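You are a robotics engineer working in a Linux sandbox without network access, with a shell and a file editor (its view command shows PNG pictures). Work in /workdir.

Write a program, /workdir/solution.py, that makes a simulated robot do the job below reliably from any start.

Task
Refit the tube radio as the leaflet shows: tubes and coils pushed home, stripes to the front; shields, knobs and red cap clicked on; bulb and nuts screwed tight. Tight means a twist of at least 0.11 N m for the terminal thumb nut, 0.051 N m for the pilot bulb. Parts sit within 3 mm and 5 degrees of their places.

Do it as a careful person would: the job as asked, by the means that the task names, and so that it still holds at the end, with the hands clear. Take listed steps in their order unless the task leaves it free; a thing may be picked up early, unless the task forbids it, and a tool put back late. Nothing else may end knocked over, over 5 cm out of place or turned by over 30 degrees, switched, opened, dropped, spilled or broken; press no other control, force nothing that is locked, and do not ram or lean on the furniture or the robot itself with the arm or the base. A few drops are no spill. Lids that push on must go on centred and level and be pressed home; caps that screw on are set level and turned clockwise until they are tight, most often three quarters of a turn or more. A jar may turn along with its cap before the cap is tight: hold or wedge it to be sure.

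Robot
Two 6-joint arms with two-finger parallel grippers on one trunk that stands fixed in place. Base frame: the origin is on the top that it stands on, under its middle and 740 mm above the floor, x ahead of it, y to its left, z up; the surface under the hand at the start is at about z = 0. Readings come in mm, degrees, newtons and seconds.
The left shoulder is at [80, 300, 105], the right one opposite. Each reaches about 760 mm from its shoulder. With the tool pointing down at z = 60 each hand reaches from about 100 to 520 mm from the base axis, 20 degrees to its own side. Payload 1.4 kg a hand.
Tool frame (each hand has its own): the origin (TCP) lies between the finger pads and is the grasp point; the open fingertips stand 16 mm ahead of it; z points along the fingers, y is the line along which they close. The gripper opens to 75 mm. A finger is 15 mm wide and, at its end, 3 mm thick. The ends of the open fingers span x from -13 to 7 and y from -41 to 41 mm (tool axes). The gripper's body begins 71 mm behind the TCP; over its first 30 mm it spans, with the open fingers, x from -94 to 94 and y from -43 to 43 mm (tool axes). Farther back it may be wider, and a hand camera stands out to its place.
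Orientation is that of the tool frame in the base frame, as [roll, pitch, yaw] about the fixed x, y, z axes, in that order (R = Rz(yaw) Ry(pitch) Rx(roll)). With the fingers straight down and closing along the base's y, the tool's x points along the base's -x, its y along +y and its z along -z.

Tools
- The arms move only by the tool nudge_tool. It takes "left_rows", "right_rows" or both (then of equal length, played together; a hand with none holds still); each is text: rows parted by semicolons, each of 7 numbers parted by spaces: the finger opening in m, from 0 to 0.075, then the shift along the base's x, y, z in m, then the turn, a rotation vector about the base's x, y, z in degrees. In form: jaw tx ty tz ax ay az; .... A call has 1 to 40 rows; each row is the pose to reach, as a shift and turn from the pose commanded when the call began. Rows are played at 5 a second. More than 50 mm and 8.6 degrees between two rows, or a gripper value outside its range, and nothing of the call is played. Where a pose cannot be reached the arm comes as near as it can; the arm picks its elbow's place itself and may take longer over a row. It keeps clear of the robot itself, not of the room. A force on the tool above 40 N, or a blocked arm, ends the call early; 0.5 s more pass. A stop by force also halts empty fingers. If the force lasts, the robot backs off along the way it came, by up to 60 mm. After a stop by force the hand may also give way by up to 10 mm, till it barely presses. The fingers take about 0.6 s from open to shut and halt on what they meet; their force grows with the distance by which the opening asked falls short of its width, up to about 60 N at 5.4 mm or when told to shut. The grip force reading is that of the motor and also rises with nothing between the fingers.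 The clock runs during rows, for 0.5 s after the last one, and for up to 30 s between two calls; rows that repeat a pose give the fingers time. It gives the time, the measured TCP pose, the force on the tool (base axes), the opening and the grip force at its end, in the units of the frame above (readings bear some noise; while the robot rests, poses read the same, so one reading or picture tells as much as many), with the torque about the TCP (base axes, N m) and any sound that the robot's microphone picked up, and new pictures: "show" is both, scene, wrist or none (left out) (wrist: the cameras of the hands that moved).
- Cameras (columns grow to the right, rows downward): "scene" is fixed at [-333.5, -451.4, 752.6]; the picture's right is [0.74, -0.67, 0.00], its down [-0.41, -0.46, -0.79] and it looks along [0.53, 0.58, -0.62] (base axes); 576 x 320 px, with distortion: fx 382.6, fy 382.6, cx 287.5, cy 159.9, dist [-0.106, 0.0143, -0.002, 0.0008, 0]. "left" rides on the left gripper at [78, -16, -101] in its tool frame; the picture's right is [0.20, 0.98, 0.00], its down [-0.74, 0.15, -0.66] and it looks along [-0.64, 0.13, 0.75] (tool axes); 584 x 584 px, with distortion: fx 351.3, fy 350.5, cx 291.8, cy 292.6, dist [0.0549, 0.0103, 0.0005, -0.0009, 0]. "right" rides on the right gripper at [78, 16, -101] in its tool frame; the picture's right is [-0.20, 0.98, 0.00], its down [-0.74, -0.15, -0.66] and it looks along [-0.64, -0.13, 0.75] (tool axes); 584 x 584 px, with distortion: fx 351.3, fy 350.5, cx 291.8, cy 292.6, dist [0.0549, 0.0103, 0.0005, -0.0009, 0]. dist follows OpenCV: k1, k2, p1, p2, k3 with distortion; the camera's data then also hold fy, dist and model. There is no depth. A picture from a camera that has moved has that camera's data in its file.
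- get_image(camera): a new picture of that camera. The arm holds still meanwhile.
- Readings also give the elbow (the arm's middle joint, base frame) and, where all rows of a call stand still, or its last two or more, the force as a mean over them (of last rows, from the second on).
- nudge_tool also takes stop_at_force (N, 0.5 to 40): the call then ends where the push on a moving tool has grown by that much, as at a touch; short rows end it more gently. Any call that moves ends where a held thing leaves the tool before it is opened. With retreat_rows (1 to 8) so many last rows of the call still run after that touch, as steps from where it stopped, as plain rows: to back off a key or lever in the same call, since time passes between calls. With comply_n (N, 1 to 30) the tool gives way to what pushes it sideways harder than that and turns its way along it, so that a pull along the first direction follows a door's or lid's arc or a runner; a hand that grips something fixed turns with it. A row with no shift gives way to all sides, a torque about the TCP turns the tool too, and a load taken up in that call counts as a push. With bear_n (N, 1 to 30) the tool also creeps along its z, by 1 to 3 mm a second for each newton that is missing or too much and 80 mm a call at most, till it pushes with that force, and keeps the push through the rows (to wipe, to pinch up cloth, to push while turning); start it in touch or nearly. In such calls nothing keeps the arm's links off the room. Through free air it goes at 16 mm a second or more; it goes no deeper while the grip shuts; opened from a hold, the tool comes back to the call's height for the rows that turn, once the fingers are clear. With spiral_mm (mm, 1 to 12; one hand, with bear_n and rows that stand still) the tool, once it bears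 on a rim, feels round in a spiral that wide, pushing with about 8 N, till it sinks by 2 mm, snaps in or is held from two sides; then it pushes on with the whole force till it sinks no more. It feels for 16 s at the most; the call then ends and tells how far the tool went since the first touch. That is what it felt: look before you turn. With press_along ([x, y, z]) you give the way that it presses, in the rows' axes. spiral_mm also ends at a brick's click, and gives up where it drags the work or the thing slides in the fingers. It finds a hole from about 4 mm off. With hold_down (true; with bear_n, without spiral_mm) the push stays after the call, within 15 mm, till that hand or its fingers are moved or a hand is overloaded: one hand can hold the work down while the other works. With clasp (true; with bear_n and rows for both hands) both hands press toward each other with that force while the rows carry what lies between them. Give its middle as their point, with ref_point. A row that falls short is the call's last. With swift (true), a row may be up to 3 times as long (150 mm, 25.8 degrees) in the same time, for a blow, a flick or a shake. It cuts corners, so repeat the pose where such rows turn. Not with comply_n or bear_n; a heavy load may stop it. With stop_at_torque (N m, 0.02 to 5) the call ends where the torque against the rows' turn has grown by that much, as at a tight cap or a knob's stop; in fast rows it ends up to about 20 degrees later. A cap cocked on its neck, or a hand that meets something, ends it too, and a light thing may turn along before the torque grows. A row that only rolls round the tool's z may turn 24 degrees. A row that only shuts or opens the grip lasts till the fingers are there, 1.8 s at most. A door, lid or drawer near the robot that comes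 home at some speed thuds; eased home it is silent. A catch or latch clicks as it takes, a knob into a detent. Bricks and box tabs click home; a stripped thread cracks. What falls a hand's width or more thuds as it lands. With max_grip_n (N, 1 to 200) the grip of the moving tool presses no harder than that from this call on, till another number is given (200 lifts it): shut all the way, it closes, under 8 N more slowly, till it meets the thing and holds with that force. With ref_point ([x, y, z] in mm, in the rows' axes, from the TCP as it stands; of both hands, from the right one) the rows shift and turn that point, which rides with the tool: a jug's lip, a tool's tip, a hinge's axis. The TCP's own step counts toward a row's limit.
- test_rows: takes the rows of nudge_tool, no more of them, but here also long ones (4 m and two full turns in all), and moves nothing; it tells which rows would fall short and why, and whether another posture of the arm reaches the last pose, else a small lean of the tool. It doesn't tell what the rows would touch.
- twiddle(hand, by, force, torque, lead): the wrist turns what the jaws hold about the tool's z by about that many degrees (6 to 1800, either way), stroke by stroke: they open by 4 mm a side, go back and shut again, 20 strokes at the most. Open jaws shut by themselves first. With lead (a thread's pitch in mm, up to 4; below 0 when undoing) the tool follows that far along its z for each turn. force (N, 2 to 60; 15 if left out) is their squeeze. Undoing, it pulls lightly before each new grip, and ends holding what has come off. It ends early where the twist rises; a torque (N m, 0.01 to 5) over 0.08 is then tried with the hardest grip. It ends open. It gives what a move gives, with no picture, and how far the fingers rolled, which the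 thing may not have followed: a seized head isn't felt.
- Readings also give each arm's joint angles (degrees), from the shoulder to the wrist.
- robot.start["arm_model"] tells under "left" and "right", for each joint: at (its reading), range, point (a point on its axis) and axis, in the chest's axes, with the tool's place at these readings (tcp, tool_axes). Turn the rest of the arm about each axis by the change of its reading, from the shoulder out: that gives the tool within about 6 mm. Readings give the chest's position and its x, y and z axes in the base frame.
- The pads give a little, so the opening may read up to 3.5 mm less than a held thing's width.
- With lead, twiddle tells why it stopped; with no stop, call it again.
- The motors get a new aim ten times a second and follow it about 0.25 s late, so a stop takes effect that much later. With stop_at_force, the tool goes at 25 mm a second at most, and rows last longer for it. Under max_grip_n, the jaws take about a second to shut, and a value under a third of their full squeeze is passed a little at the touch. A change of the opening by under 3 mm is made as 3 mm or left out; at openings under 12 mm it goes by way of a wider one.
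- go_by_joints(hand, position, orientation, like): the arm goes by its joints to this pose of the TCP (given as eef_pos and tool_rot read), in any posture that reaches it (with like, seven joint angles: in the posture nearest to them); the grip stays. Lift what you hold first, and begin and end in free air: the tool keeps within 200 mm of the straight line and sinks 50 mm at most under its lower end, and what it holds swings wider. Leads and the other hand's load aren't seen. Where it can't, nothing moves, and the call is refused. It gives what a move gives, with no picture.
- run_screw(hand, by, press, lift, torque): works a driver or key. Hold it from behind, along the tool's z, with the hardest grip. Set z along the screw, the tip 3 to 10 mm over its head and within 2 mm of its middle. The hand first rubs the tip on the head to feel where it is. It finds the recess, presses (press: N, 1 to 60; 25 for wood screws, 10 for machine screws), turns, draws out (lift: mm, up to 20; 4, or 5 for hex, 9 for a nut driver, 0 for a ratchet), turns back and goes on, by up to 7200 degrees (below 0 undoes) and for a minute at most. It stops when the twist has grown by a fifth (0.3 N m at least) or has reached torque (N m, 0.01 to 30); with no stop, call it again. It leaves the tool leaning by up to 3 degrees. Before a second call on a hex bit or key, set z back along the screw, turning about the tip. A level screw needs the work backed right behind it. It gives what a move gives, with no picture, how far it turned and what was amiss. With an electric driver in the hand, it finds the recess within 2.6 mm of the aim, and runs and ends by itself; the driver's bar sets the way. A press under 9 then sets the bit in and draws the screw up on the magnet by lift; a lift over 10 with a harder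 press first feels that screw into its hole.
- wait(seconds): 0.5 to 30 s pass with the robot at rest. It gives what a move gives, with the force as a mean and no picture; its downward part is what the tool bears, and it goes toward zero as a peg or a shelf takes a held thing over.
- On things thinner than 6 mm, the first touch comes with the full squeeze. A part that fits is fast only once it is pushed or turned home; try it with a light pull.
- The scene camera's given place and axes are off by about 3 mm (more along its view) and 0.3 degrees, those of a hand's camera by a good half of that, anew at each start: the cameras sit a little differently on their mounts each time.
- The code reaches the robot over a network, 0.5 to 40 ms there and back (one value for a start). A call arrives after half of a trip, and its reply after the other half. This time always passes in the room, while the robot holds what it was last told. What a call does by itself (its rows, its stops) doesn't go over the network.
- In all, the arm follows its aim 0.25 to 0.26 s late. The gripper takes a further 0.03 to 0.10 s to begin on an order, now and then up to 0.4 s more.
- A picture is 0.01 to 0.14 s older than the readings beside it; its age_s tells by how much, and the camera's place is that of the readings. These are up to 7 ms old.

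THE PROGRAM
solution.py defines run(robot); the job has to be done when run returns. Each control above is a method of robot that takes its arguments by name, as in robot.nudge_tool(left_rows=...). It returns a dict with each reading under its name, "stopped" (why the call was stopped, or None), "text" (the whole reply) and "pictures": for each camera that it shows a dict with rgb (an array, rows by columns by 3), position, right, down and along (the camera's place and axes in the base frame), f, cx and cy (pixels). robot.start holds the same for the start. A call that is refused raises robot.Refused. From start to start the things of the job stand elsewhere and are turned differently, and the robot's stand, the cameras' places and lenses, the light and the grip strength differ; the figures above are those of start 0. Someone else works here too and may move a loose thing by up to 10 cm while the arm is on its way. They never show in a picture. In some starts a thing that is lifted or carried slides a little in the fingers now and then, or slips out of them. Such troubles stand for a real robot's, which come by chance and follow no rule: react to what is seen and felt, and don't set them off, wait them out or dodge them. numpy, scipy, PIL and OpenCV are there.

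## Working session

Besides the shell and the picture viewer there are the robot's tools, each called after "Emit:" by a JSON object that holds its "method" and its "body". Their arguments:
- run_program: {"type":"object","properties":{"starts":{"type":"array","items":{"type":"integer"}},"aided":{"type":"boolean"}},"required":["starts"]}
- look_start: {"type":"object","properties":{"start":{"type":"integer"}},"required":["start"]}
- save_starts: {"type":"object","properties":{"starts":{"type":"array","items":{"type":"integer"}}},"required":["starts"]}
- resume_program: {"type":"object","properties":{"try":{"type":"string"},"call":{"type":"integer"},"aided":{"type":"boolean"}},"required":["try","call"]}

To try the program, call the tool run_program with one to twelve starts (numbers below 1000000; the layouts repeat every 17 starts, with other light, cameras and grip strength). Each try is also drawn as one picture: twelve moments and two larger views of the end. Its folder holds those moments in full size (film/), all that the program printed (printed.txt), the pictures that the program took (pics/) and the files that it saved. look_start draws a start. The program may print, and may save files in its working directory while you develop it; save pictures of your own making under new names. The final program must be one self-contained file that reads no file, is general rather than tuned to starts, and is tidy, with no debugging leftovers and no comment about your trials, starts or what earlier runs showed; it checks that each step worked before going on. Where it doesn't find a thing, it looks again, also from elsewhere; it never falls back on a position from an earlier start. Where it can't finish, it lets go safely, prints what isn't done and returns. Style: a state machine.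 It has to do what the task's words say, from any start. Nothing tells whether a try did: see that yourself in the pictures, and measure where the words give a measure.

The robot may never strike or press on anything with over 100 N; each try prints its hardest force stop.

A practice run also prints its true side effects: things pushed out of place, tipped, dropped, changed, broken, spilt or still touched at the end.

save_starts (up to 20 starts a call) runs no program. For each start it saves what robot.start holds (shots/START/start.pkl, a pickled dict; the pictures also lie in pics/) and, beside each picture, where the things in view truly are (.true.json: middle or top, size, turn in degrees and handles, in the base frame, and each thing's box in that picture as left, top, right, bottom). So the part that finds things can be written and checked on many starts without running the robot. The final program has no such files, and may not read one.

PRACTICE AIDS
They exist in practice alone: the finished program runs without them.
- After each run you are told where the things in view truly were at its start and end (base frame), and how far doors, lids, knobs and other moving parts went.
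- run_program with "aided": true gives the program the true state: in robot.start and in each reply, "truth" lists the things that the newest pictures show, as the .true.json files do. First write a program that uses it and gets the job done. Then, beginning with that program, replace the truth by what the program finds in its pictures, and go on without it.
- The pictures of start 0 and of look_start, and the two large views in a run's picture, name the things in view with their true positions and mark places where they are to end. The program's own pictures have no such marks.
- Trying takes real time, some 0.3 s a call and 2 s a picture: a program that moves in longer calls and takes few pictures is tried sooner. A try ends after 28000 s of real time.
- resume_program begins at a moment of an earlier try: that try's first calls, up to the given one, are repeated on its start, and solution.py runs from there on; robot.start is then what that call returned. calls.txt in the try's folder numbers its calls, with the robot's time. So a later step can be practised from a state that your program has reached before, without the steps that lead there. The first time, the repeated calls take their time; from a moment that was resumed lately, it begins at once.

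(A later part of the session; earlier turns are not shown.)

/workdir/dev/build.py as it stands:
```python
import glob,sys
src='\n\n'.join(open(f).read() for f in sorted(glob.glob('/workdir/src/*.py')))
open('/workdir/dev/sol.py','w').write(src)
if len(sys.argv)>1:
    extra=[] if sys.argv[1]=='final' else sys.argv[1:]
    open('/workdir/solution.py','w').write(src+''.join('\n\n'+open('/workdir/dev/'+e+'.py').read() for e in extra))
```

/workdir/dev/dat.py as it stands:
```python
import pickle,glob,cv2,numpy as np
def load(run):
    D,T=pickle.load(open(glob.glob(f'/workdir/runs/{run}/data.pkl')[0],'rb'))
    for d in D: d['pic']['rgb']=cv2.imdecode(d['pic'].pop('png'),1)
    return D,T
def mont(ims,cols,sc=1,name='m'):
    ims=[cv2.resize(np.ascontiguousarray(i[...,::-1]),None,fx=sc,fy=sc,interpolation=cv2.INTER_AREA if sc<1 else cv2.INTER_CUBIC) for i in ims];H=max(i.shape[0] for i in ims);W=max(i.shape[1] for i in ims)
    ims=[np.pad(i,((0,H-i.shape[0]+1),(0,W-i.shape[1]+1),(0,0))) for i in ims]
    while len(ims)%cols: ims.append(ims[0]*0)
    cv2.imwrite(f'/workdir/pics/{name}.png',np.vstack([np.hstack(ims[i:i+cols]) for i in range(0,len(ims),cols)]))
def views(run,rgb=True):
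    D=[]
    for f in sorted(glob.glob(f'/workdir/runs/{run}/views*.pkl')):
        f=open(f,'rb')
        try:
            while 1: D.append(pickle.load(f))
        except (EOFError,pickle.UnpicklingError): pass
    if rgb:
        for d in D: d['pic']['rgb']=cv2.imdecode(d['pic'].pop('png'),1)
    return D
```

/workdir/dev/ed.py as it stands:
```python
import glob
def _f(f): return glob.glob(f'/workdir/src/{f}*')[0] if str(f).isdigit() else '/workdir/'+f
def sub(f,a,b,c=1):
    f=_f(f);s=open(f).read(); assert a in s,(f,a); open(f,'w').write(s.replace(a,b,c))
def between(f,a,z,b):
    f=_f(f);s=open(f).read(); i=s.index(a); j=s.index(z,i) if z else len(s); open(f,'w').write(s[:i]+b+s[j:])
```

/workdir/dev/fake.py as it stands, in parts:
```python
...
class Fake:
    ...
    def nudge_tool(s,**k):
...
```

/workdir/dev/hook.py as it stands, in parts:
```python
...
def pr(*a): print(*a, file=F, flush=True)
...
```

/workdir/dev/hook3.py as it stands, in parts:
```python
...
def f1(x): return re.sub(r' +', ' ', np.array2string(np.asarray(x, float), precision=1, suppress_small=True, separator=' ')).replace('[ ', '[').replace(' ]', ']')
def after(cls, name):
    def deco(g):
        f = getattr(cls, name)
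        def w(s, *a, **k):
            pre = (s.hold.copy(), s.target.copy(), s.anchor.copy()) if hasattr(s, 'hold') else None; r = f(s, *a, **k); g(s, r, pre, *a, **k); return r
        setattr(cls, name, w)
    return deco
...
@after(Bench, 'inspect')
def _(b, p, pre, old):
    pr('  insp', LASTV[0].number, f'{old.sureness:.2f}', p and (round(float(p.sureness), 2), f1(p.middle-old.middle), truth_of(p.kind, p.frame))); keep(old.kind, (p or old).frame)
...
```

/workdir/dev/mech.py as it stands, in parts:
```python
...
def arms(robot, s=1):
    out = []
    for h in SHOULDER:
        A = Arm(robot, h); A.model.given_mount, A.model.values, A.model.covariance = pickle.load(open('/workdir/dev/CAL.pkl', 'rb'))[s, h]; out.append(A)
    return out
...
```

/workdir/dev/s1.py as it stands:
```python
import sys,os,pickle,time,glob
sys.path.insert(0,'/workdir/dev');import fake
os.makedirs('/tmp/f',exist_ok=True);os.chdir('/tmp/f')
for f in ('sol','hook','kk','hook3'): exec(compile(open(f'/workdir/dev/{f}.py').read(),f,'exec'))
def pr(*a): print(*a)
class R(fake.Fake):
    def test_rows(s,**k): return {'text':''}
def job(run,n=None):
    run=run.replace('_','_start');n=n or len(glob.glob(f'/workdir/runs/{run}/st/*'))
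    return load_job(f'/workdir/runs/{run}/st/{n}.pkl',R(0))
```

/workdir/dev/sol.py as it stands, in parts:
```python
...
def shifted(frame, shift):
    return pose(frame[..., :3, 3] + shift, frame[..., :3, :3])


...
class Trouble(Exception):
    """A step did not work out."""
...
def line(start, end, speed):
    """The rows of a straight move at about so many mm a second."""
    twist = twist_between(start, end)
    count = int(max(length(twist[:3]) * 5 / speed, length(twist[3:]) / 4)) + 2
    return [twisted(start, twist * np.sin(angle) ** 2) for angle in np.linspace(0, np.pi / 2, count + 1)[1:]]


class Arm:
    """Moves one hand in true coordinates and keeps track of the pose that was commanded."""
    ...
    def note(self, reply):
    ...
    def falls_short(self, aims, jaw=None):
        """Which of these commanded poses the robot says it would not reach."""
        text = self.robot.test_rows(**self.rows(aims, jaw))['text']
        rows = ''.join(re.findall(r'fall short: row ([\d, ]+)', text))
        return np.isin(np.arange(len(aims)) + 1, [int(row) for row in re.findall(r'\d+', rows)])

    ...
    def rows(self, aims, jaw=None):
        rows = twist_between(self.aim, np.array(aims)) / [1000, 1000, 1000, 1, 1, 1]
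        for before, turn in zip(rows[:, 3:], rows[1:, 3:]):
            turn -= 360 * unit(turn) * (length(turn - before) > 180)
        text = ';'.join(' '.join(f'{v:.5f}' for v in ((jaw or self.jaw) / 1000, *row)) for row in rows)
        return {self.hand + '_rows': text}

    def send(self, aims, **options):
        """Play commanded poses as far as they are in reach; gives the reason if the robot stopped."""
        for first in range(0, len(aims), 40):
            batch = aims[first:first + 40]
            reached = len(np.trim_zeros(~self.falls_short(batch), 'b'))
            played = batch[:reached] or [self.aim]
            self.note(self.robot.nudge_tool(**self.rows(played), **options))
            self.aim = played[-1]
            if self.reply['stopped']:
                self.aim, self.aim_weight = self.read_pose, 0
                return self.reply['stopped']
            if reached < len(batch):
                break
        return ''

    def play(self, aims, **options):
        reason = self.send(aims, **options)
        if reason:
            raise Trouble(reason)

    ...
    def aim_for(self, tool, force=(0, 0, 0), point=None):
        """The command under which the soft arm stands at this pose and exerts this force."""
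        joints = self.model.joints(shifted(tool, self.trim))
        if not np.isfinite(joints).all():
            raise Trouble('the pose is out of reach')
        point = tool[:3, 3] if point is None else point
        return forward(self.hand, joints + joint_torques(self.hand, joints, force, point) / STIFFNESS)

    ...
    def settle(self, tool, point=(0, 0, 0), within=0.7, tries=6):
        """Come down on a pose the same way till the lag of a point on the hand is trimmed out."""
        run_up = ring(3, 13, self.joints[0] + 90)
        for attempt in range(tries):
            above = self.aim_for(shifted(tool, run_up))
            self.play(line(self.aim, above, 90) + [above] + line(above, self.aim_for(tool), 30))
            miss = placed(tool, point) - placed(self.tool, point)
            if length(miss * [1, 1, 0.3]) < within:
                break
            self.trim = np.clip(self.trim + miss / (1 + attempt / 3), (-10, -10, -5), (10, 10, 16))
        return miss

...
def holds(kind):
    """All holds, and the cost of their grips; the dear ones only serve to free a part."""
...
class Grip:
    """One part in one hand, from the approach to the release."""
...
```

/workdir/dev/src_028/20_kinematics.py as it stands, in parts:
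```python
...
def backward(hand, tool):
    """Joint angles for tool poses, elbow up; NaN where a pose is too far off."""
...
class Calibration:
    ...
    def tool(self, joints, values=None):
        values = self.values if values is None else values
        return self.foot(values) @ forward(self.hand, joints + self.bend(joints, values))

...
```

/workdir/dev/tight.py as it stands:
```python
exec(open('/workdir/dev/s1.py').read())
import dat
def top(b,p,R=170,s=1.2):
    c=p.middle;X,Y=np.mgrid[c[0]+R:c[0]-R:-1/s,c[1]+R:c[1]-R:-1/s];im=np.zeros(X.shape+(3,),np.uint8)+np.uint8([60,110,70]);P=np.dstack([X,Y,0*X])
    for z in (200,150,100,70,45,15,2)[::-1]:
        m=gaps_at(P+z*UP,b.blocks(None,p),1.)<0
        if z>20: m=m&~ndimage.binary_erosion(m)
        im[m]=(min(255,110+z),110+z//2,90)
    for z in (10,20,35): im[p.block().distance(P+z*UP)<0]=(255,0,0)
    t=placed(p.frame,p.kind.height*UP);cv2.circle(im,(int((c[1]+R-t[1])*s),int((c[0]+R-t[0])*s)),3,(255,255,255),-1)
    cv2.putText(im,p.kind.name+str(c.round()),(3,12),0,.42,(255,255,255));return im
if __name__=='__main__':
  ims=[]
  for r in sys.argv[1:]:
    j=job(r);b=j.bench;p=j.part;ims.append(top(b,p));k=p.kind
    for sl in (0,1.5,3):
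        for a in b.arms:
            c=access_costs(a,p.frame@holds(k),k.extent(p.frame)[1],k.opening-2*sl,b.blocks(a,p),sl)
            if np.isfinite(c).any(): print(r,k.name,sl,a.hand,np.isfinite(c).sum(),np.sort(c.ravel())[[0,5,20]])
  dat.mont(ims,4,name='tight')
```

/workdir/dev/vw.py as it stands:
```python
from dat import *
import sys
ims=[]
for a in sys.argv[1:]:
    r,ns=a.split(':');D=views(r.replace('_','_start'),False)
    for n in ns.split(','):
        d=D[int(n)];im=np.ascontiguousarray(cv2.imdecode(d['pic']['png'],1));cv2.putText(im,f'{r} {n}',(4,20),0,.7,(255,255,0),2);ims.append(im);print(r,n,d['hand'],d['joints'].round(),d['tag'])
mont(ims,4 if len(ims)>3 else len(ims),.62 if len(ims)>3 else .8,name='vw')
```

View /workdir/pics/tight.png

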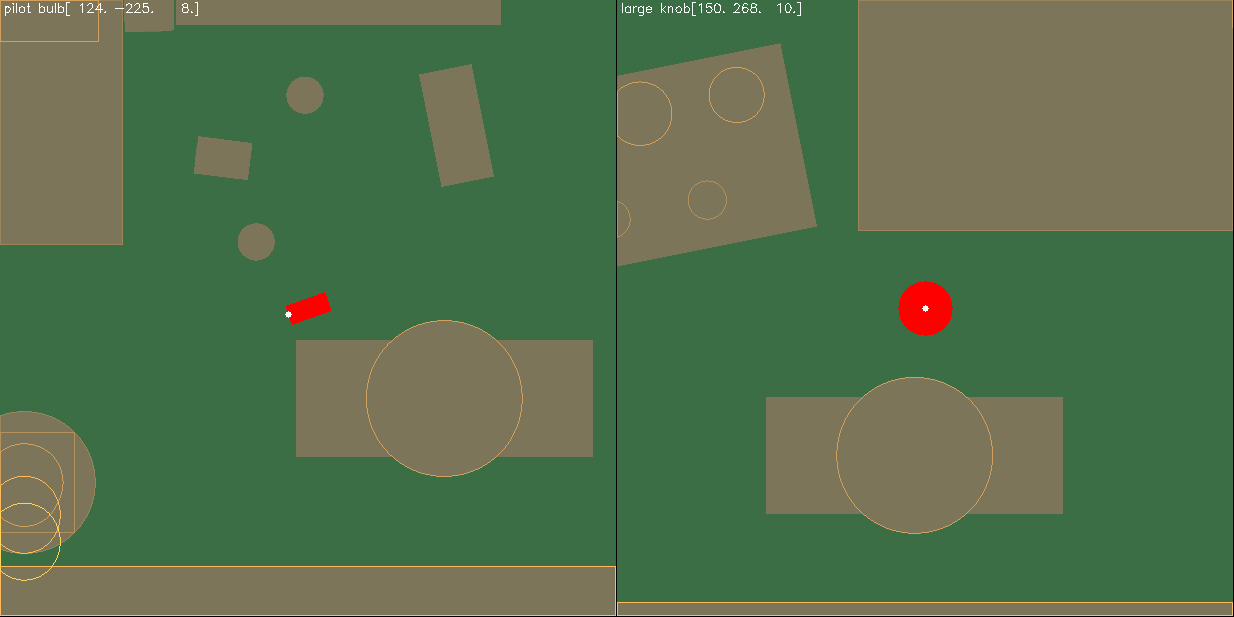

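```bash
cd /workdir/dev; export OMP_NUM_THREADS=1 OPENBLAS_NUM_THREADS=1; sed -n 1,75p ../src/20_kinematics.py; cat > m6.py <<'E'
exec(open('/workdir/dev/s1.py').read())
for n in (4,5,6,9):
    j=job('028_84',n);a=j.bench.arms[0];print(a.joints,backward('left',a.aim),a.reply['left_joint angles'],a.read_pose[:3,3],a.aim[:3,3],a.tool[:3,3],a.reply['stopped'])
print(a.reply['text'][:600])
E
python m6.py; grep -v refused ../runs/028_start84/log.txt | sed -n '/^MOVE thumb nut 544/,$p' | cut -c1-150 | grep -v "look .* None" | head -40; cat res.py; awk '$2>544 && $2<556' ../runs/028_start84/calls.txt | tr '\n' ';'
```

```text
# -------------------------------------------------------------------------------- kinematics

SHOULDER = {'left': np.array([60.0, 300.0, 105.0]), 'right': np.array([60.0, -300.0, 105.0])}
JOINT_AXES = (2, 1, 1, 1, 0, 2)
LINKS = np.array([[20, 0, 0], [0, 0, 264], [245, 0, 60], [0, 0, -74], [0, 0, 0],
                  [-44, 0, -166.3]])
LINK_MASSES = ((1, 1.47, (0, 0, 132)), (2, 0.98, (125, 0, 54)), (3, 0.47, (55, 0, -55)),
               (4, 0.4, (0, 0, -5)), (5, 0.7, (-15, 0, -75)))
JOINT_LOW = np.array([-145.0, -84, -53, -174, -84, -114])
JOINT_HIGH = np.array([145.0, 114, 81, -4.5, 84, 114])
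STIFFNESS = np.radians([80.0, 80, 80, 10, 10, 10])  # N m per degree
SAG = (0.03, 0.05, 0.35, 0.7)  # degrees per N m that the middle joints' readings miss
FINGERS_DOWN = np.diag([-1.0, 1.0, -1.0])


def chain(hand, joints):
    """The pose of the TCP, and each link's origin and axes, for joint angles (..., 6)."""
    axes, place, origins, frames = np.eye(3), SHOULDER[hand], [], []
    for i, axis in enumerate(JOINT_AXES):
        axes = axes @ rot(axis, joints[..., i])
        origins.append(np.broadcast_to(place, axes.shape[:-1]))
        frames.append(axes)
        place = place + axes @ LINKS[i]
    return pose(place, axes @ FINGERS_DOWN), origins, frames


def forward(hand, joints):
    return chain(hand, joints)[0]


def backward(hand, tool):
    """Joint angles for tool poses, elbow up; NaN where a pose is too far off."""
    axes = tool[..., :3, :3]
    wrist = tool[..., :3, 3] + axes @ LINKS[5] - SHOULDER[hand]
    swing = heading(wrist)
    rest = rot(2, -swing) @ axes @ FINGERS_DOWN
    lean = np.degrees(np.arcsin(np.clip(-rest[..., 1, 2], -1, 1)))
    pitch = np.arctan2(rest[..., 0, 2], rest[..., 2, 2])
    roll = np.degrees(np.arctan2(rest[..., 1, 0], rest[..., 1, 1]))
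    out = length(wrist[..., :2]) + 74 * np.sin(pitch) - 20
    up = wrist[..., 2] + 74 * np.cos(pitch)
    upper, fore, span = LINKS[1, 2], length(LINKS[2]), np.hypot(out, up)
    span = np.where((span > 30) & (span < upper + fore - 0.5), span, np.nan)
    at_shoulder = np.arccos((upper ** 2 + span ** 2 - fore ** 2) / (2 * upper * span))
    at_elbow = np.arccos((upper ** 2 + fore ** 2 - span ** 2) / (2 * upper * fore))
    shoulder = np.degrees(np.arctan2(out, up) - at_shoulder)
    elbow = 180 - np.degrees(at_elbow + np.arctan2(LINKS[2, 0], LINKS[2, 2]))
    return np.stack([swing, shoulder, elbow, np.degrees(pitch) - shoulder - elbow, lean, roll], -1)


def joint_room(joints):
    """Degrees left to the nearest joint limit; negative beyond one or out of reach."""
    return np.nan_to_num(np.minimum(joints - JOINT_LOW, JOINT_HIGH - joints).min(-1), nan=-99)


def joint_torques(hand, joints, force, point):
    """Torques (N m) about the joints from a force that acts at a point of the hand."""
    _, origins, frames = chain(hand, joints)
    return np.stack([np.sum(frames[i][..., axis] * np.cross(point - origins[i], force), -1) / 1000
                     for i, axis in enumerate(JOINT_AXES)], -1)


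def flex(hand, tool, point):
    """How far, in mm per N, the readings overrun a point of the hand that pushes down."""
    levers = joint_torques(hand, backward(hand, tool), UP, point)
    return 1000 * levers[..., 1:5] ** 2 @ np.radians(SAG)


def weight_torques(hand, joints):
    _, origins, frames = chain(hand, joints)
    out = np.zeros(np.shape(joints))
    for link, mass, centre in LINK_MASSES:
        at = origins[link] + frames[link] @ centre
        for i in range(1, link + 1):
            lever, axis = at - origins[i], frames[i][..., JOINT_AXES[i]]
[ 14.8  -8.4  39.1  -7.4  14.  -34.5] [ 14.8  -8.1  39.1  -7.3  13.9 -34.5] [-14.7, -8.3, 0.0, 129.1, 82.6, 104.0, -34.5] [139.2 387.5  96.4] [138.7 387.   95.9] [123.3 388.3  91.6] None
[ 35.3 -15.   48.2 -19.6   7.3 -36.4] [ 32.1 -11.6  54.6 -29.1   6.8 -33. ] [-35.4, -15.0, 0.0, 138.2, 70.4, 97.3, -36.4] [114.2 396.1  55.2] [116.9 387.   20. ] [ 98.2 401.5  52.3] None
[ 86.3 -31.5  33.2  -4.3 -15.   79.9] [ 85.6 -33.9  40.8  -9.4 -15.1  81.1] [-86.5, -31.5, 0.0, 123.2, 85.7, 74.9, 79.8] [153.  425.8 159.5] [154.7 419.1 131. ] [123.2 437.9 161.7] None
[ 44.6 -25.7  49.9 -20.6   0.2 -36.2] [ 43.5 -25.4  52.5 -23.8   0.2 -35.3] [-44.5, -25.7, 0.0, 139.9, 69.4, 90.3, -36.2] [115.  391.5  59.8] [116.2 389.3  47.5] [ 96.5 398.5  59.7] None
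clock: 613.1
left_eef_pos: [115.0, 391.5, 59.8]
left_tool_rot: [-178.1, -3.0, -171.8]
left_ft_force: [-0.4, 0.7, -0.5]
left_ft_torque: [0.0, -0.04, 0.01]
left_width: 34.4
left_grip_force: 0.0
left_joint angles: [-44.5, -25.7, 0.0, 139.9, 69.4, 90.3, -36.2]
left_elbow: [-6.9, 233.8, 343.0]
right_eef_pos: [274.4, -356.6, 281.8]
right_tool_rot: [-179.8, 32.3, 165.2]
right_ft_force: [0.8, 0.7, 0.8]
right_ft_torque: [-0.01, 0.0, -0.01]
right_width: 75.0
right_grip_force: 0.1
right_joint angles: [-14.6, -19.6, 0.0, 85.5, 81.8, 90.3, 0.2]
right_elbow: [-5.8, -283.0, 353.9]
left joints allow a turn ab
MOVE thumb nut 544 cost 22.8 left pitch -12 [96.3 399.4 7.] -> [120. 620. 0.] False wider 0 cpu 0.5
 PICK  544.3 real 712 cpu 59
  refit 73 [0.1 0.2 0.1 0. 0. 0.] 0.71 False T[0.6 -0.6 -0.1] y120/-90 t0/0
TROUBLE pick thumb nut Trouble('the fingers do not get round the thumb nut')
 RECOVER  554.5 real 717 cpu 59
 CHOOSE s5 555.5 real 718 cpu 59
 INSPECT  555.5 real 718 cpu 59
  stock -thunut75 missing ['thumb nut']
  insp 73 0.75 None
  stock missing ['thumb nut']
 SEARCH  555.5 real 728 cpu 60
   look [136. 436. 10.] (74, 'left', '[37.5 -7.7 271.5]')
  stock +thunut56 missing []
 CHOOSE s6 563.3 real 735 cpu 61
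 INSPECT  563.3 real 735 cpu 61
  stock -thunut56 missing ['thumb nut']
  insp 74 0.56 None
  stock missing ['thumb nut']
 SEARCH  563.3 real 746 cpu 62
   look [106. 538. 10.] (75, 'left', '[41. 4. 263.6]')
  stock missing ['thumb nut']
   look [142. 232. 10.] (76, 'right', '[3.3 -40.5 238.5]')
  stock missing ['thumb nut']
   look [-8. 412. 10.] (77, 'right', '[278.4 -200.8 118.9]')
  stock +thunut74 missing []
 CHOOSE s7 586.3 real 776 cpu 68
 INSPECT  586.3 real 776 cpu 68
 PLAN s8 586.3 real 776 cpu 68
MOVE thumb nut 594 cost 24.2 left pitch 0 [97.2 401.4 7.] -> [242. 358. 56.] True wider 0 cpu 0.5
 PICK  594.2 real 780 cpu 69
  refit 78 [-0.8 -1.7 0. 0. 0. 0.] 0.71 False T[0.6 -0.6 -0.] y120/-90 t0/0
TROUBLE pick thumb nut Trouble('the fingers do not get round the thumb nut')
 RECOVER  610.9 real 789 cpu 69
 CHOOSE s9 613.1 real 790 cpu 69
 INSPECT  613.1 real 790 cpu 69
 PLAN s10 613.1 real 790 cpu 69
MOVE thumb nut 613 cost 32.5 left pitch -12 [96.4 399.6 7.] -> [242. 358. 56.] True wider 0 cpu 0.5
 PICK  613.1 real 791 cpu 70
  refit 79 [-0.4 0.1 0. 0. 0. 0.] 0.70 False T[1. -0.8 -0.1] y120/-90 t0/0
  SHORT left [1.1 -4.4 -36.8 0.1 0.1 -0.] [36.4 -16.1 45.4 -16. 7.5 -37.1]
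def run(robot):
    src, n, first, until = open('/workdir/dev/res.txt').read().split()
    j = load_job(f'/workdir/runs/{src}/st/{n}.pkl', robot); j.troubles.clear(); j.moves.clear()
    f = Job.choose
    Job.choose = lambda s: State.FINISH if len(s.done) >= int(until) else f(s)
    Job.survey = lambda s: State[first]
    j.run()
529 544.3 s nudge_tool;530 545.5 s test_rows;531 545.5 s test_rows;532 545.5 s test_rows;533 545.5 s test_rows;534 547.3 s nudge_tool;535 547.3 s test_rows;536 548.0 s nudge_tool;537 548.1 s test_rows;538 550.0 s nudge_tool;539 550.0 s test_rows;540 550.9 s nudge_tool;541 551.0 s test_rows;542 551.7 s nudge_tool;543 551.7 s test_rows;544 552.4 s nudge_tool;545 552.4 s test_rows;546 553.1 s nudge_tool;547 553.1 s test_rows;548 553.8 s nudge_tool;549 553.8 s test_rows;550 554.5 s nudge_tool;551 554.5 s test_rows;552 555.5 s nudge_tool;553 555.6 s test_rows;554 555.6 s test_rows;555 555.6 s test_rows;556 555.6 s test_rows;557 555.6 s test_rows;558 555.6 s test_rows;559 555.6 s test_rows;560 555.6 s test_rows;561 555.7 s test_rows;562 555.7 s test_rows;563 555.7 s test_rows;564 555.7 s test_rows;565 555.7 s test_rows;566 555.7 s test_rows;567 555.7 s test_rows;568 555.7 s test_rows;569 555.7 s test_rows;570 555.8 s test_rows;571 555.9 s test_rows;572 555.9 s test_rows;573 555.9 s test_rows;574 555.9 s test_rows;575 555.9 s test_rows;576 555.9 s test_rows;577 555.9 s test_rows;578 555.9 s test_rows;
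```

```bash
cd /workdir/dev; export OMP_NUM_THREADS=1 OPENBLAS_NUM_THREADS=1; cat > dbg.py <<'E'
@after(Arm, 'send')
def _(a, r, pre, aims, **k):
    t = a.reply['text']; pr('     sent', len(aims), f1(aims[-1][:3, 3]), f1(backward(a.hand, aims[-1])), 'read', f1(a.read_pose[:3, 3]), f1(a.joints), f1(a.force), [l[:260] for l in t.split('\n') if not re.match(r'clock|left_|right_|chest|(left|right) joints allow', l)])
_fs = Arm.falls_short
def fs(a, aims, jaw=None):
    text = a.robot.test_rows(**a.rows(aims, jaw))['text']; pr('     test', len(aims), text[:300].replace('\n', ' '))
    return _fs(a, aims, jaw)
Arm.falls_short = fs
LIMIT[1] = 0
E
echo "028_start84 4 PLAN 2" > res.txt; python build.py hook kk hook3 res dbg
```

```text
(no output)
```

Emit:
{"method": "resume_program", "body": {"try": "028_start84", "call": 529, "aided": true}}

```text
start 84: the program crashed; ended at 575 s after 75 calls; force stops 0; side effects: none; picture: runs/029_start84/film.png
truly, at the start (base frame, mm): terminal thumb nut middle [491.0, 299.0, 7.0], turned -99.0 degrees; pilot bulb middle [514.0, -173.0, 8.0], turned 23.0 degrees; red bulb cap middle [481.0, 213.0, 14.0], turned 18.0 degrees; small knob middle [175.0, 74.0, 10.0], turned 83.0 degrees; large knob middle [189.0, -211.0, 10.0], turned 136.0 degrees; small knob middle [562.0, 31.0, 10.0], turned -45.0 degrees; red coil middle [381.0, -62.0, 41.0], turned -82.0 degrees; yellow coil middle [389.0, -121.0, 41.0], turned -82.0 degrees; blue coil middle [373.0, -2.0, 41.0], turned -82.0 degrees; slim tube middle [282.0, 640.0, 50.0], turned -83.0 degrees; tube shield middle [69.0, 120.0, 20.0], turned 158.0 degrees; tube shield middle [229.0, 15.0, 20.0], turned 172.0 degrees; power tube middle [348.0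, 683.0, 62.0], turned -83.0 degrees; power tube middle [364.0, 544.0, 62.0], turned -83.0 degrees; radio chassis middle [325.0, 260.0, 53.0], turned -90.0 degrees; leaflet middle [619.0, 280.0, 133.0], turned -90.0 degrees
truly, at the end (base frame, mm): terminal thumb nut middle [257.0, 412.0, 63.0], turned 31.0 degrees; terminal thumb nut middle [134.0, 623.0, 7.0], turned 116.0 degrees; small knob middle [175.0, 74.0, 10.0], turned 83.0 degrees; small knob middle [562.0, 31.0, 10.0], turned -45.0 degrees; red coil middle [381.0, -62.0, 41.0], turned -82.0 degrees; yellow coil middle [389.0, -121.0, 41.0], turned -82.0 degrees; blue coil middle [373.0, -2.0, 41.0], turned -82.0 degrees; slim tube middle [291.0, 570.0, 50.0], turned -83.0 degrees; tube shield middle [69.0, 120.0, 20.0], turned 158.0 degrees; tube shield middle [229.0, 15.0, 20.0], turned 172.0 degrees; power tube middle [348.0, 683.0, 62.0], turned -83.0 degrees; power tube middle [364.0, 544.0, 62.0], turned -83.0 degrees; rectifier tube middle [356.0, 613.0, 63.0], turned -83.0 degrees; tube holder middle [321.0, 609.0, 10.0], turned -83.0 degrees; radio chassis middle [325.0, 260.0, 53.0], turned -90.0 degrees; coil holder middle [384.0, -86.0, 10.0], turned -82.0 degrees
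Traceback (most recent call last):
  File "solution.py", line 2441, in run
    j.run()
    ~~~~~^^
  File "solution.py", line 2117, in run
    state = getattr(self, state.name.lower())()
  File "solution.py", line 2410, in w
    try: r = f(j)
             ~^^^
  File "solution.py", line 2179, in inspect
    part = self.bench.inspect(self.part, trusted=losses == 2)
  File "solution.py", line 2335, in w
    pre = (s.hold.copy(), s.target.copy(), s.anchor.copy()) if hasattr(s, 'hold') else None; r = f(s, *a, **k); g(s, r, pre, *a, **k); return r
                                                                                                                ~^^^^^^^^^^^^^^^^^^^^
TypeError: _() got an unexpected keyword argument 'trusted'
```

```bash
cd /workdir/runs; cut -c1-420 029*/log.txt | head -50
```

```text
 PLAN s1 544.3 real 443 cpu 1
     test 34 every row is in reach
     test 34 every row is in reach
MOVE thumb nut 544 cost 22.8 left pitch -12 [96.3 399.4 7.] -> [120. 620. 0.] False wider 0 cpu 0.6
 PICK  544.3 real 444 cpu 1
     test 40 every row is in reach
     test 6 every row is in reach
     sent 6 [114.8 394. 56.7] [34.6 -15.3 48.1 -19.2 7.2 -35.4] read [115.2 394.7 57.7] [34.4 -15.2 47.8 -19. 7.3 -35.8] [1.2 -0.1 0.9] []
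     test 1 every row is in reach
     sent 1 [114.9 394.2 56.9] [34.6 -15.3 48. -19.1 7.3 -35.5] read [115.2 394.7 57.8] [34.4 -15.2 47.8 -18.9 7.3 -35.8] [1.2 0.5 0.3] []
  refit 0 [0.5 -0.1 0.1 0. 0. 0.] 0.66 False T[0.3 -0.3 -0.1] y120/-90 t0/0
     test 7 left hand would fall short: row 1, 2 (row 1: the arm would meet the robot's body; short by 3.0 mm and 0.0 degrees; another posture of the arm reaches the last pose)
     sent 7 [115.3 393.9 56.7] [34.5 -15.2 48. -19.2 7.2 -35.3] read [114.5 395.2 58.5] [34.8 -15.3 47.7 -18.8 7.4 -35.7] [0.5 0.3 0.] []
     test 8 every row is in reach
     sent 8 [115.2 392.7 23.2] [34.1 -11.7 53.8 -28.4 7.2 -34.9] read [114.6 393.2 24.7] [34.3 -12. 53.6 -28. 7.3 -35.1] [-0.6 0.1 1.2] []
     test 1 every row is in reach
     sent 1 [115.2 392.7 23.2] [34.1 -11.7 53.8 -28.4 7.2 -34.9] read [114.6 393.2 24.7] [34.3 -12. 53.6 -28. 7.3 -35.1] [-0.1 1. 0.3] []
  refit 1 [-0. 0.4 -0. 0. 0. 0.] 0.69 False T[0.3 -0.7 -0.] y120/-90 t0/0
     test 2 every row is in reach
     sent 2 [115.2 392.7 23.2] [34.1 -11.7 53.8 -28.4 7.2 -34.9] read [114.8 392.7 24.4] [34.3 -11.9 53.6 -28. 7.2 -35.1] [0. 0.3 0.6] []
  close [-0.2 0. -0.2 -0. -0. 0.] 19.6 trim [0.7 -1.3 -1.8]
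     test 4 every row is in reach
     sent 4 [115.3 393.1 37.9] [34.2 -13.4 51.3 -24.3 7.2 -35.] read [113.8 392.4 36.7] [34.3 -13.5 51.7 -24.4 7.2 -35.1] [0.3 0.3 -2.1] []
     test 3 every row is in reach
     sent 3 [115.7 393.1 54.8] [34.2 -15. 48.4 -19.7 7.2 -34.9] read [115. 392.4 54.8] [34.2 -15.1 48.5 -19.5 7.1 -34.9] [-1.9 -0.2 -1.6] []
     test 1 every row is in reach
     sent 1 [115.7 393.1 54.8] [34.2 -15. 48.4 -19.7 7.2 -34.9] read [114.9 392.5 54.7] [34.2 -15.1 48.5 -19.6 7.1 -35.] [0.4 0.1 -0.3] []
  meas 2 [0.1 0.1 0.2 -0. 0.3 -0.] 0.74/30 T[0.7 -0.9 0.1] y118/-90 t0/0 
 SET_DOWN  556.5 real 457 cpu 2
     test 40 every row is in reach
     test 15 every row is in reach
     sent 15 [143. 610.7 58.3] [62.3 23.2 5.6 -20.2 11.2 -63.2] read [143.9 609.5 58.4] [62.2 23.1 5.6 -20.1 10.7 -63.2] [-0.6 -1. -0.6] []
     test 1 every row is in reach
     sent 1 [143.2 610.5 58.3] [62.3 23.2 5.6 -20.2 11.1 -63.2] read [144. 609.5 58.4] [62.2 23.1 5.6 -20.1 10.7 -63.2] [-0.4 -1.9 -0.4] []
  meas 3 [0. 0. -0. -0. 0. 0.] 0.68/28 T[1.5 -0.5 0.8] y118/-90 t1/0 
     test 7 every row is in reach
     sent 7 [142.7 610.9 31.3] [62.4 25. 9.4 -25.9 11.2 -63.3] read [142.3 612.1 32.7] [62.6 25. 8.9 -25.4 10.8 -63.7] [-0.5 0.2 -0.6] []
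     test 7 every row is in reach
     sent 7 [142.4 609.9 30.] [62.4 24.9 9.9 -26.2 11.2 -63.2] read [142.5 611.2 31.6] [62.6 25. 9.2 -25.7 10.8 -63.6] [-0.1 -0.1 0.5] []
  line [0.1 -0.2 -0.3] trim [-0.2 -0.9 -1.4] 565
     test 4 every row is in reach
     sent 4 [142.3 610. 22.] [62.4 25.5 10.9 -27.9 11.2 -63.3] read [141.8 611.4 25.7] [62.6 25.3 10.1 -27. 10.8 -63.7] [1.5 0.7 2.5] []
     test 2 every row is in reach
     sent 2 [142.1 610.2 24.3] [62.6 25.3 10.6 -27.4 10.8 -63.6] read [141.8 611. 25.9] [62.6 25.3 10.1 -26.9 10.8 -63.7] [0.2 0.7 1.3] []
     test 2 every row is in reach
     sent 2 [142.1 610.2 24.3] [62.6 25.3 10.6 -27.4 10.8 -63.6] read [140.9 610.3 24.7] [62.7 25.2 10.6 -27.3 10.8 -63.7] [0.6 0. 0.4] []
     test 4 every row is in reach
     sent 4 [141.7 608.9 56.8] [62.6 22.8 6.4 -20.6 10.8 -63.6] read [140.9 608.3 54.9] [62.7 23.2 6.4 -20.5 10.8 -63.6] [-1.3 -1.8 -1.6] []
 INSPECT  569.8 real 473 cpu 2
     test 40 every row is in reach
```

```bash
cd /workdir/dev; export OMP_NUM_THREADS=1 OPENBLAS_NUM_THREADS=1; sed -i 's/def _(b, p, pre, old):/def _(b, p, pre, old, **k):/' hook3.py; cat > x1.py <<'E'
def take(g):
    a = g.arm
    def t(rows):
        pr(rows, a.robot.test_rows(left_rows=rows)['text'][:300]); c = a.reply['clock']
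        r = a.robot.nudge_tool(left_rows=rows); a.note(r); pr('   ', round(r['clock']-c, 1), r['stopped'], f1(a.read_pose[:3, 3]), f1(a.joints), [k for k in r if not re.match('left|right', k)], [l[:400] for l in r['text'].split('\n') if not re.match(r'clock|left_|right_|chest|(left|right) joints allow', l)])
    R = lambda *zs: ';'.join(f'0.034 0 0 {z/1000} 0 0 0' for z in zs)
    t(R(5, 10, 13, 10, 0, -5)); t(R(0)); t(R(10, 20, 30, 20, 10, 0)); t(R(0)); t(R(-10)); t(R(10, 20, 40, 60, 30, 0)); t(R(0)); t(R(5, 10, 13, 13, 0, -20)); t(R(0))
    raise Trouble('x')
Grip.take = take; LIMIT[1] = 0
E
python build.py hook kk hook3 res x1
```

```text
(no output)
```

Emit:
{"method": "resume_program", "body": {"try": "028_start84", "call": 529, "aided": true}}

```text
start 84: the program ran to its end; ended at 557 s after 25 calls; force stops 0; side effects: none; picture: runs/030_start84/film.png
truly, at the start (base frame, mm): terminal thumb nut middle [491.0, 299.0, 7.0], turned -99.0 degrees; pilot bulb middle [514.0, -173.0, 8.0], turned 23.0 degrees; red bulb cap middle [481.0, 213.0, 14.0], turned 18.0 degrees; small knob middle [175.0, 74.0, 10.0], turned 83.0 degrees; large knob middle [189.0, -211.0, 10.0], turned 136.0 degrees; small knob middle [562.0, 31.0, 10.0], turned -45.0 degrees; red coil middle [381.0, -62.0, 41.0], turned -82.0 degrees; yellow coil middle [389.0, -121.0, 41.0], turned -82.0 degrees; blue coil middle [373.0, -2.0, 41.0], turned -82.0 degrees; slim tube middle [282.0, 640.0, 50.0], turned -83.0 degrees; tube shield middle [69.0, 120.0, 20.0], turned 158.0 degrees; tube shield middle [229.0, 15.0, 20.0], turned 172.0 degrees; power tube middle [348.0, 683.0, 62.0], turned -83.0 degrees; power tube middle [364.0, 544.0, 62.0], turned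 -83.0 degrees; radio chassis middle [325.0, 260.0, 53.0], turned -90.0 degrees; leaflet middle [619.0, 280.0, 133.0], turned -90.0 degrees
truly, at the end (base frame, mm): terminal thumb nut middle [257.0, 412.0, 63.0], turned 31.0 degrees; terminal thumb nut middle [112.0, 403.0, 7.0], turned 120.0 degrees; small knob middle [175.0, 74.0, 10.0], turned 83.0 degrees; small knob middle [562.0, 31.0, 10.0], turned -45.0 degrees; red coil middle [381.0, -62.0, 41.0], turned -82.0 degrees; yellow coil middle [389.0, -121.0, 41.0], turned -82.0 degrees; blue coil middle [373.0, -2.0, 41.0], turned -82.0 degrees; slim tube middle [282.0, 640.0, 50.0], turned -83.0 degrees; slim tube middle [291.0, 570.0, 50.0], turned -83.0 degrees; tube shield middle [69.0, 120.0, 20.0], turned 158.0 degrees; tube shield middle [229.0, 15.0, 20.0], turned 172.0 degrees; power tube middle [348.0, 683.0, 62.0], turned -83.0 degrees; power tube middle [364.0, 544.0, 62.0], turned -83.0 degrees; rectifier tube middle [356.0, 613.0, 63.0], turned -83.0 degrees; radio chassis middle [325.0, 260.0, 53.0], turned -90.0 degrees; tube holder middle [321.0, 609.0, 10.0], turned -83.0 degrees
PICK: x.
```

```bash
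cd /workdir/runs; cut -c1-520 030*/log.txt | head -50
```

```text
 PLAN s1 544.3 real 1 cpu 1
MOVE thumb nut 544 cost 22.8 left pitch -12 [96.3 399.4 7.] -> [120. 620. 0.] False wider 0 cpu 0.5
 PICK  544.3 real 2 cpu 1
  refit 0 [0.2 0.1 0. 0. 0. 0.] 0.74 False T[0.5 -0.5 -0.] y120/-90 t0/0
0.034 0 0 0.005 0 0 0;0.034 0 0 0.01 0 0 0;0.034 0 0 0.013 0 0 0;0.034 0 0 0.01 0 0 0;0.034 0 0 0.0 0 0 0;0.034 0 0 -0.005 0 0 0 every row is in reach
    1.8 None [114.4 395.2 54.5] [34.7 -15. 48.4 -19.8 7.5 -35.8] ['stopped', 'text', 'clock', 'chest position', 'chest axes', 'truth', 'pictures'] []
0.034 0 0 0.0 0 0 0 every row is in reach
    0.7 None [114.4 395.2 54.5] [34.7 -15. 48.4 -19.8 7.5 -35.8] ['stopped', 'text', 'clock', 'chest position', 'chest axes', 'truth', 'pictures'] []
0.034 0 0 0.01 0 0 0;0.034 0 0 0.02 0 0 0;0.034 0 0 0.03 0 0 0;0.034 0 0 0.02 0 0 0;0.034 0 0 0.01 0 0 0;0.034 0 0 0.0 0 0 0 left hand would fall short: row 1, 2, 3 (row 1: the arm would meet the robot's body; short by 6.0 mm and 0.0 degrees; another posture of the arm reaches the last pose)
    0.7 None [113.6 394.3 55.4] [34.7 -15. 48.4 -19.4 7.5 -35.7] ['stopped', 'text', 'clock', 'chest position', 'chest axes', 'truth', 'pictures'] ["left hand out of reach, approached as far as the arm can: row 1 (row 1: the arm would meet the robot's body; short by 8.0 mm and 0.0 degrees)"]
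0.034 0 0 0.0 0 0 0 every row is in reach
    0.7 None [113.4 394.4 55.3] [34.7 -15. 48.4 -19.4 7.5 -35.8] ['stopped', 'text', 'clock', 'chest position', 'chest axes', 'truth', 'pictures'] []
0.034 0 0 -0.01 0 0 0 every row is in reach
    0.7 None [114.5 395.2 47.] [34.7 -14.2 49.7 -21.8 7.5 -35.8] ['stopped', 'text', 'clock', 'chest position', 'chest axes', 'truth', 'pictures'] []
0.034 0 0 0.01 0 0 0;0.034 0 0 0.02 0 0 0;0.034 0 0 0.04 0 0 0;0.034 0 0 0.06 0 0 0;0.034 0 0 0.03 0 0 0;0.034 0 0 0.0 0 0 0 left hand would fall short: row 2, 3, 6 (row 2: the arm would meet the robot's body; short by 12.0 mm and 0.0 degrees; another posture of the arm reaches the last pose)
    1.7 None [115.2 395.9 47.6] [34.7 -14.3 49.6 -21.8 7.5 -35.9] ['stopped', 'text', 'clock', 'chest position', 'chest axes', 'truth', 'pictures'] []
0.034 0 0 0.0 0 0 0 every row is in reach
    0.8 None [115.1 396. 47.6] [34.8 -14.3 49.6 -21.8 7.5 -35.9] ['stopped', 'text', 'clock', 'chest position', 'chest axes', 'truth', 'pictures'] []
0.034 0 0 0.005 0 0 0;0.034 0 0 0.01 0 0 0;0.034 0 0 0.013 0 0 0;0.034 0 0 0.013 0 0 0;0.034 0 0 0.0 0 0 0;0.034 0 0 -0.02 0 0 0 every row is in reach
    1.7 None [114.8 395.3 26.5] [34.8 -12. 53.2 -27.6 7.5 -35.7] ['stopped', 'text', 'clock', 'chest position', 'chest axes', 'truth', 'pictures'] []
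0.034 0 0 0.0 0 0 0 every row is in reach
    0.7 None [114.6 395.3 26.6] [34.8 -12. 53.2 -27.6 7.5 -35.7] ['stopped', 'text', 'clock', 'chest position', 'chest axes', 'truth', 'pictures'] []
TROUBLE pick thumb nut Trouble('x')
 RECOVER  556.8 real 10 cpu 1
ABORT
```

```bash
cd /workdir/dev; export OMP_NUM_THREADS=1 OPENBLAS_NUM_THREADS=1; cat > e1.py <<'E'
from ed import *
sub(60,'''            if self.reply['stopped']:
                self.aim, self.aim_weight = self.read_pose, 0
                return self.reply['stopped']
''','''            if self.reply['stopped'] or 'out of reach' in self.reply['text']:
                self.aim, self.aim_weight = self.read_pose, 0
                return self.reply['stopped'] or ''
''')
sub(60,'''            above = self.aim_for(shifted(tool, run_up))
            self.play(line(self.aim, above, 90) + [above] + line(above, self.aim_for(tool), 30))
''','''            above, aim = self.aim_for(shifted(tool, run_up)), self.aim_for(tool)
            way = line(self.aim, above, 90) + [above] + line(above, aim, 30)
            self.play(line(self.aim, aim, 30) if self.falls_short(way[:40]).any() else way)
''')
sub('dev/tight.py',"holds(k),","holds(k)[0],")
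E
python e1.py; python build.py; python tight.py 028_82; grep -E "blue|stand|DONE|TROUBLE" ../runs/028_start82/log.txt | cut -c1-200| head -24;  grep -E "blue|stand" ../runs/026_start65/log.txt | cut -c1-200; python vw.py 028_82:188,189,194
```

```text
stand [0.1 0.7] clutter [('[618.6 -482.4]', '[79.6 90.8]'), ('[628. 722.]', '[86. 52.1]')] leaflet [76. 213. 150.] holders ['[67.9 106.4]', '[34. 116.]']
DONE 1 thumb nut 530 True T[0. 0. 0.] y-154/-90 t0/0
DONE 2 thumb nut 763 True T[0. 0. 0.] y49/-90 t0/0
DONE 3 pilot bulb 1026 True T[0. 0. 0.] y-157/-90 t0/0
DONE 4 red cap 1145 True T[0. 0. 0.5] y150/-90 t0/0
DONE 5 large knob 1202 True T[0. 0. -0.] y136/-90 t0/0
DONE 6 small knob 1264 True T[0. 0. -0.] y-136/-90 t0/0
DONE 7 small knob 1324 True T[0. 0. -0.] y8/-90 t0/0
DONE 8 yellow coil 1394 True T[0. 0. 0.] y-90/-90 t0/0
DONE 9 red coil 1508 True T[0. 0. 0.] y-89/-90 t0/0
TROUBLE plan blue coil Trouble('no hand gets at the blue coil')
TROUBLE plan blue coil Trouble('no hand gets at the blue coil')
TROUBLE plan blue coil Trouble('no hand gets at the blue coil')
TROUBLE plan blue coil Trouble('no hand gets at the blue coil')
TROUBLE plan blue coil Trouble('no hand gets at the blue coil')
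TROUBLE plan blue coil Trouble('no hand gets at the blue coil')
TROUBLE plan blue coil Trouble('no hand gets at the blue coil')
TROUBLE plan blue coil Trouble('no hand gets at the blue coil')
TROUBLE plan blue coil Trouble('no hand gets at the blue coil')
TROUBLE plan blue coil Trouble('no hand gets at the blue coil')
TROUBLE plan blue coil Trouble('no hand gets at the blue coil')
stand [0.5 0.3] clutter [('[596. -496.]', '[80. 76.]'), ('[610. 706.]', '[74.7 54.9]')] leaflet [76. 213. 150.] holders ['[69.4 106.2]', '[116. 36.]']
028_82 188 right [  9.  25.   3. -25.  38. -27.] inspect
028_82 189 right [ 14.  23.   1. -19.  24. -91.] inspect
028_82 194 right [  9.  25.   2. -25.  38. -27.] inspect
```

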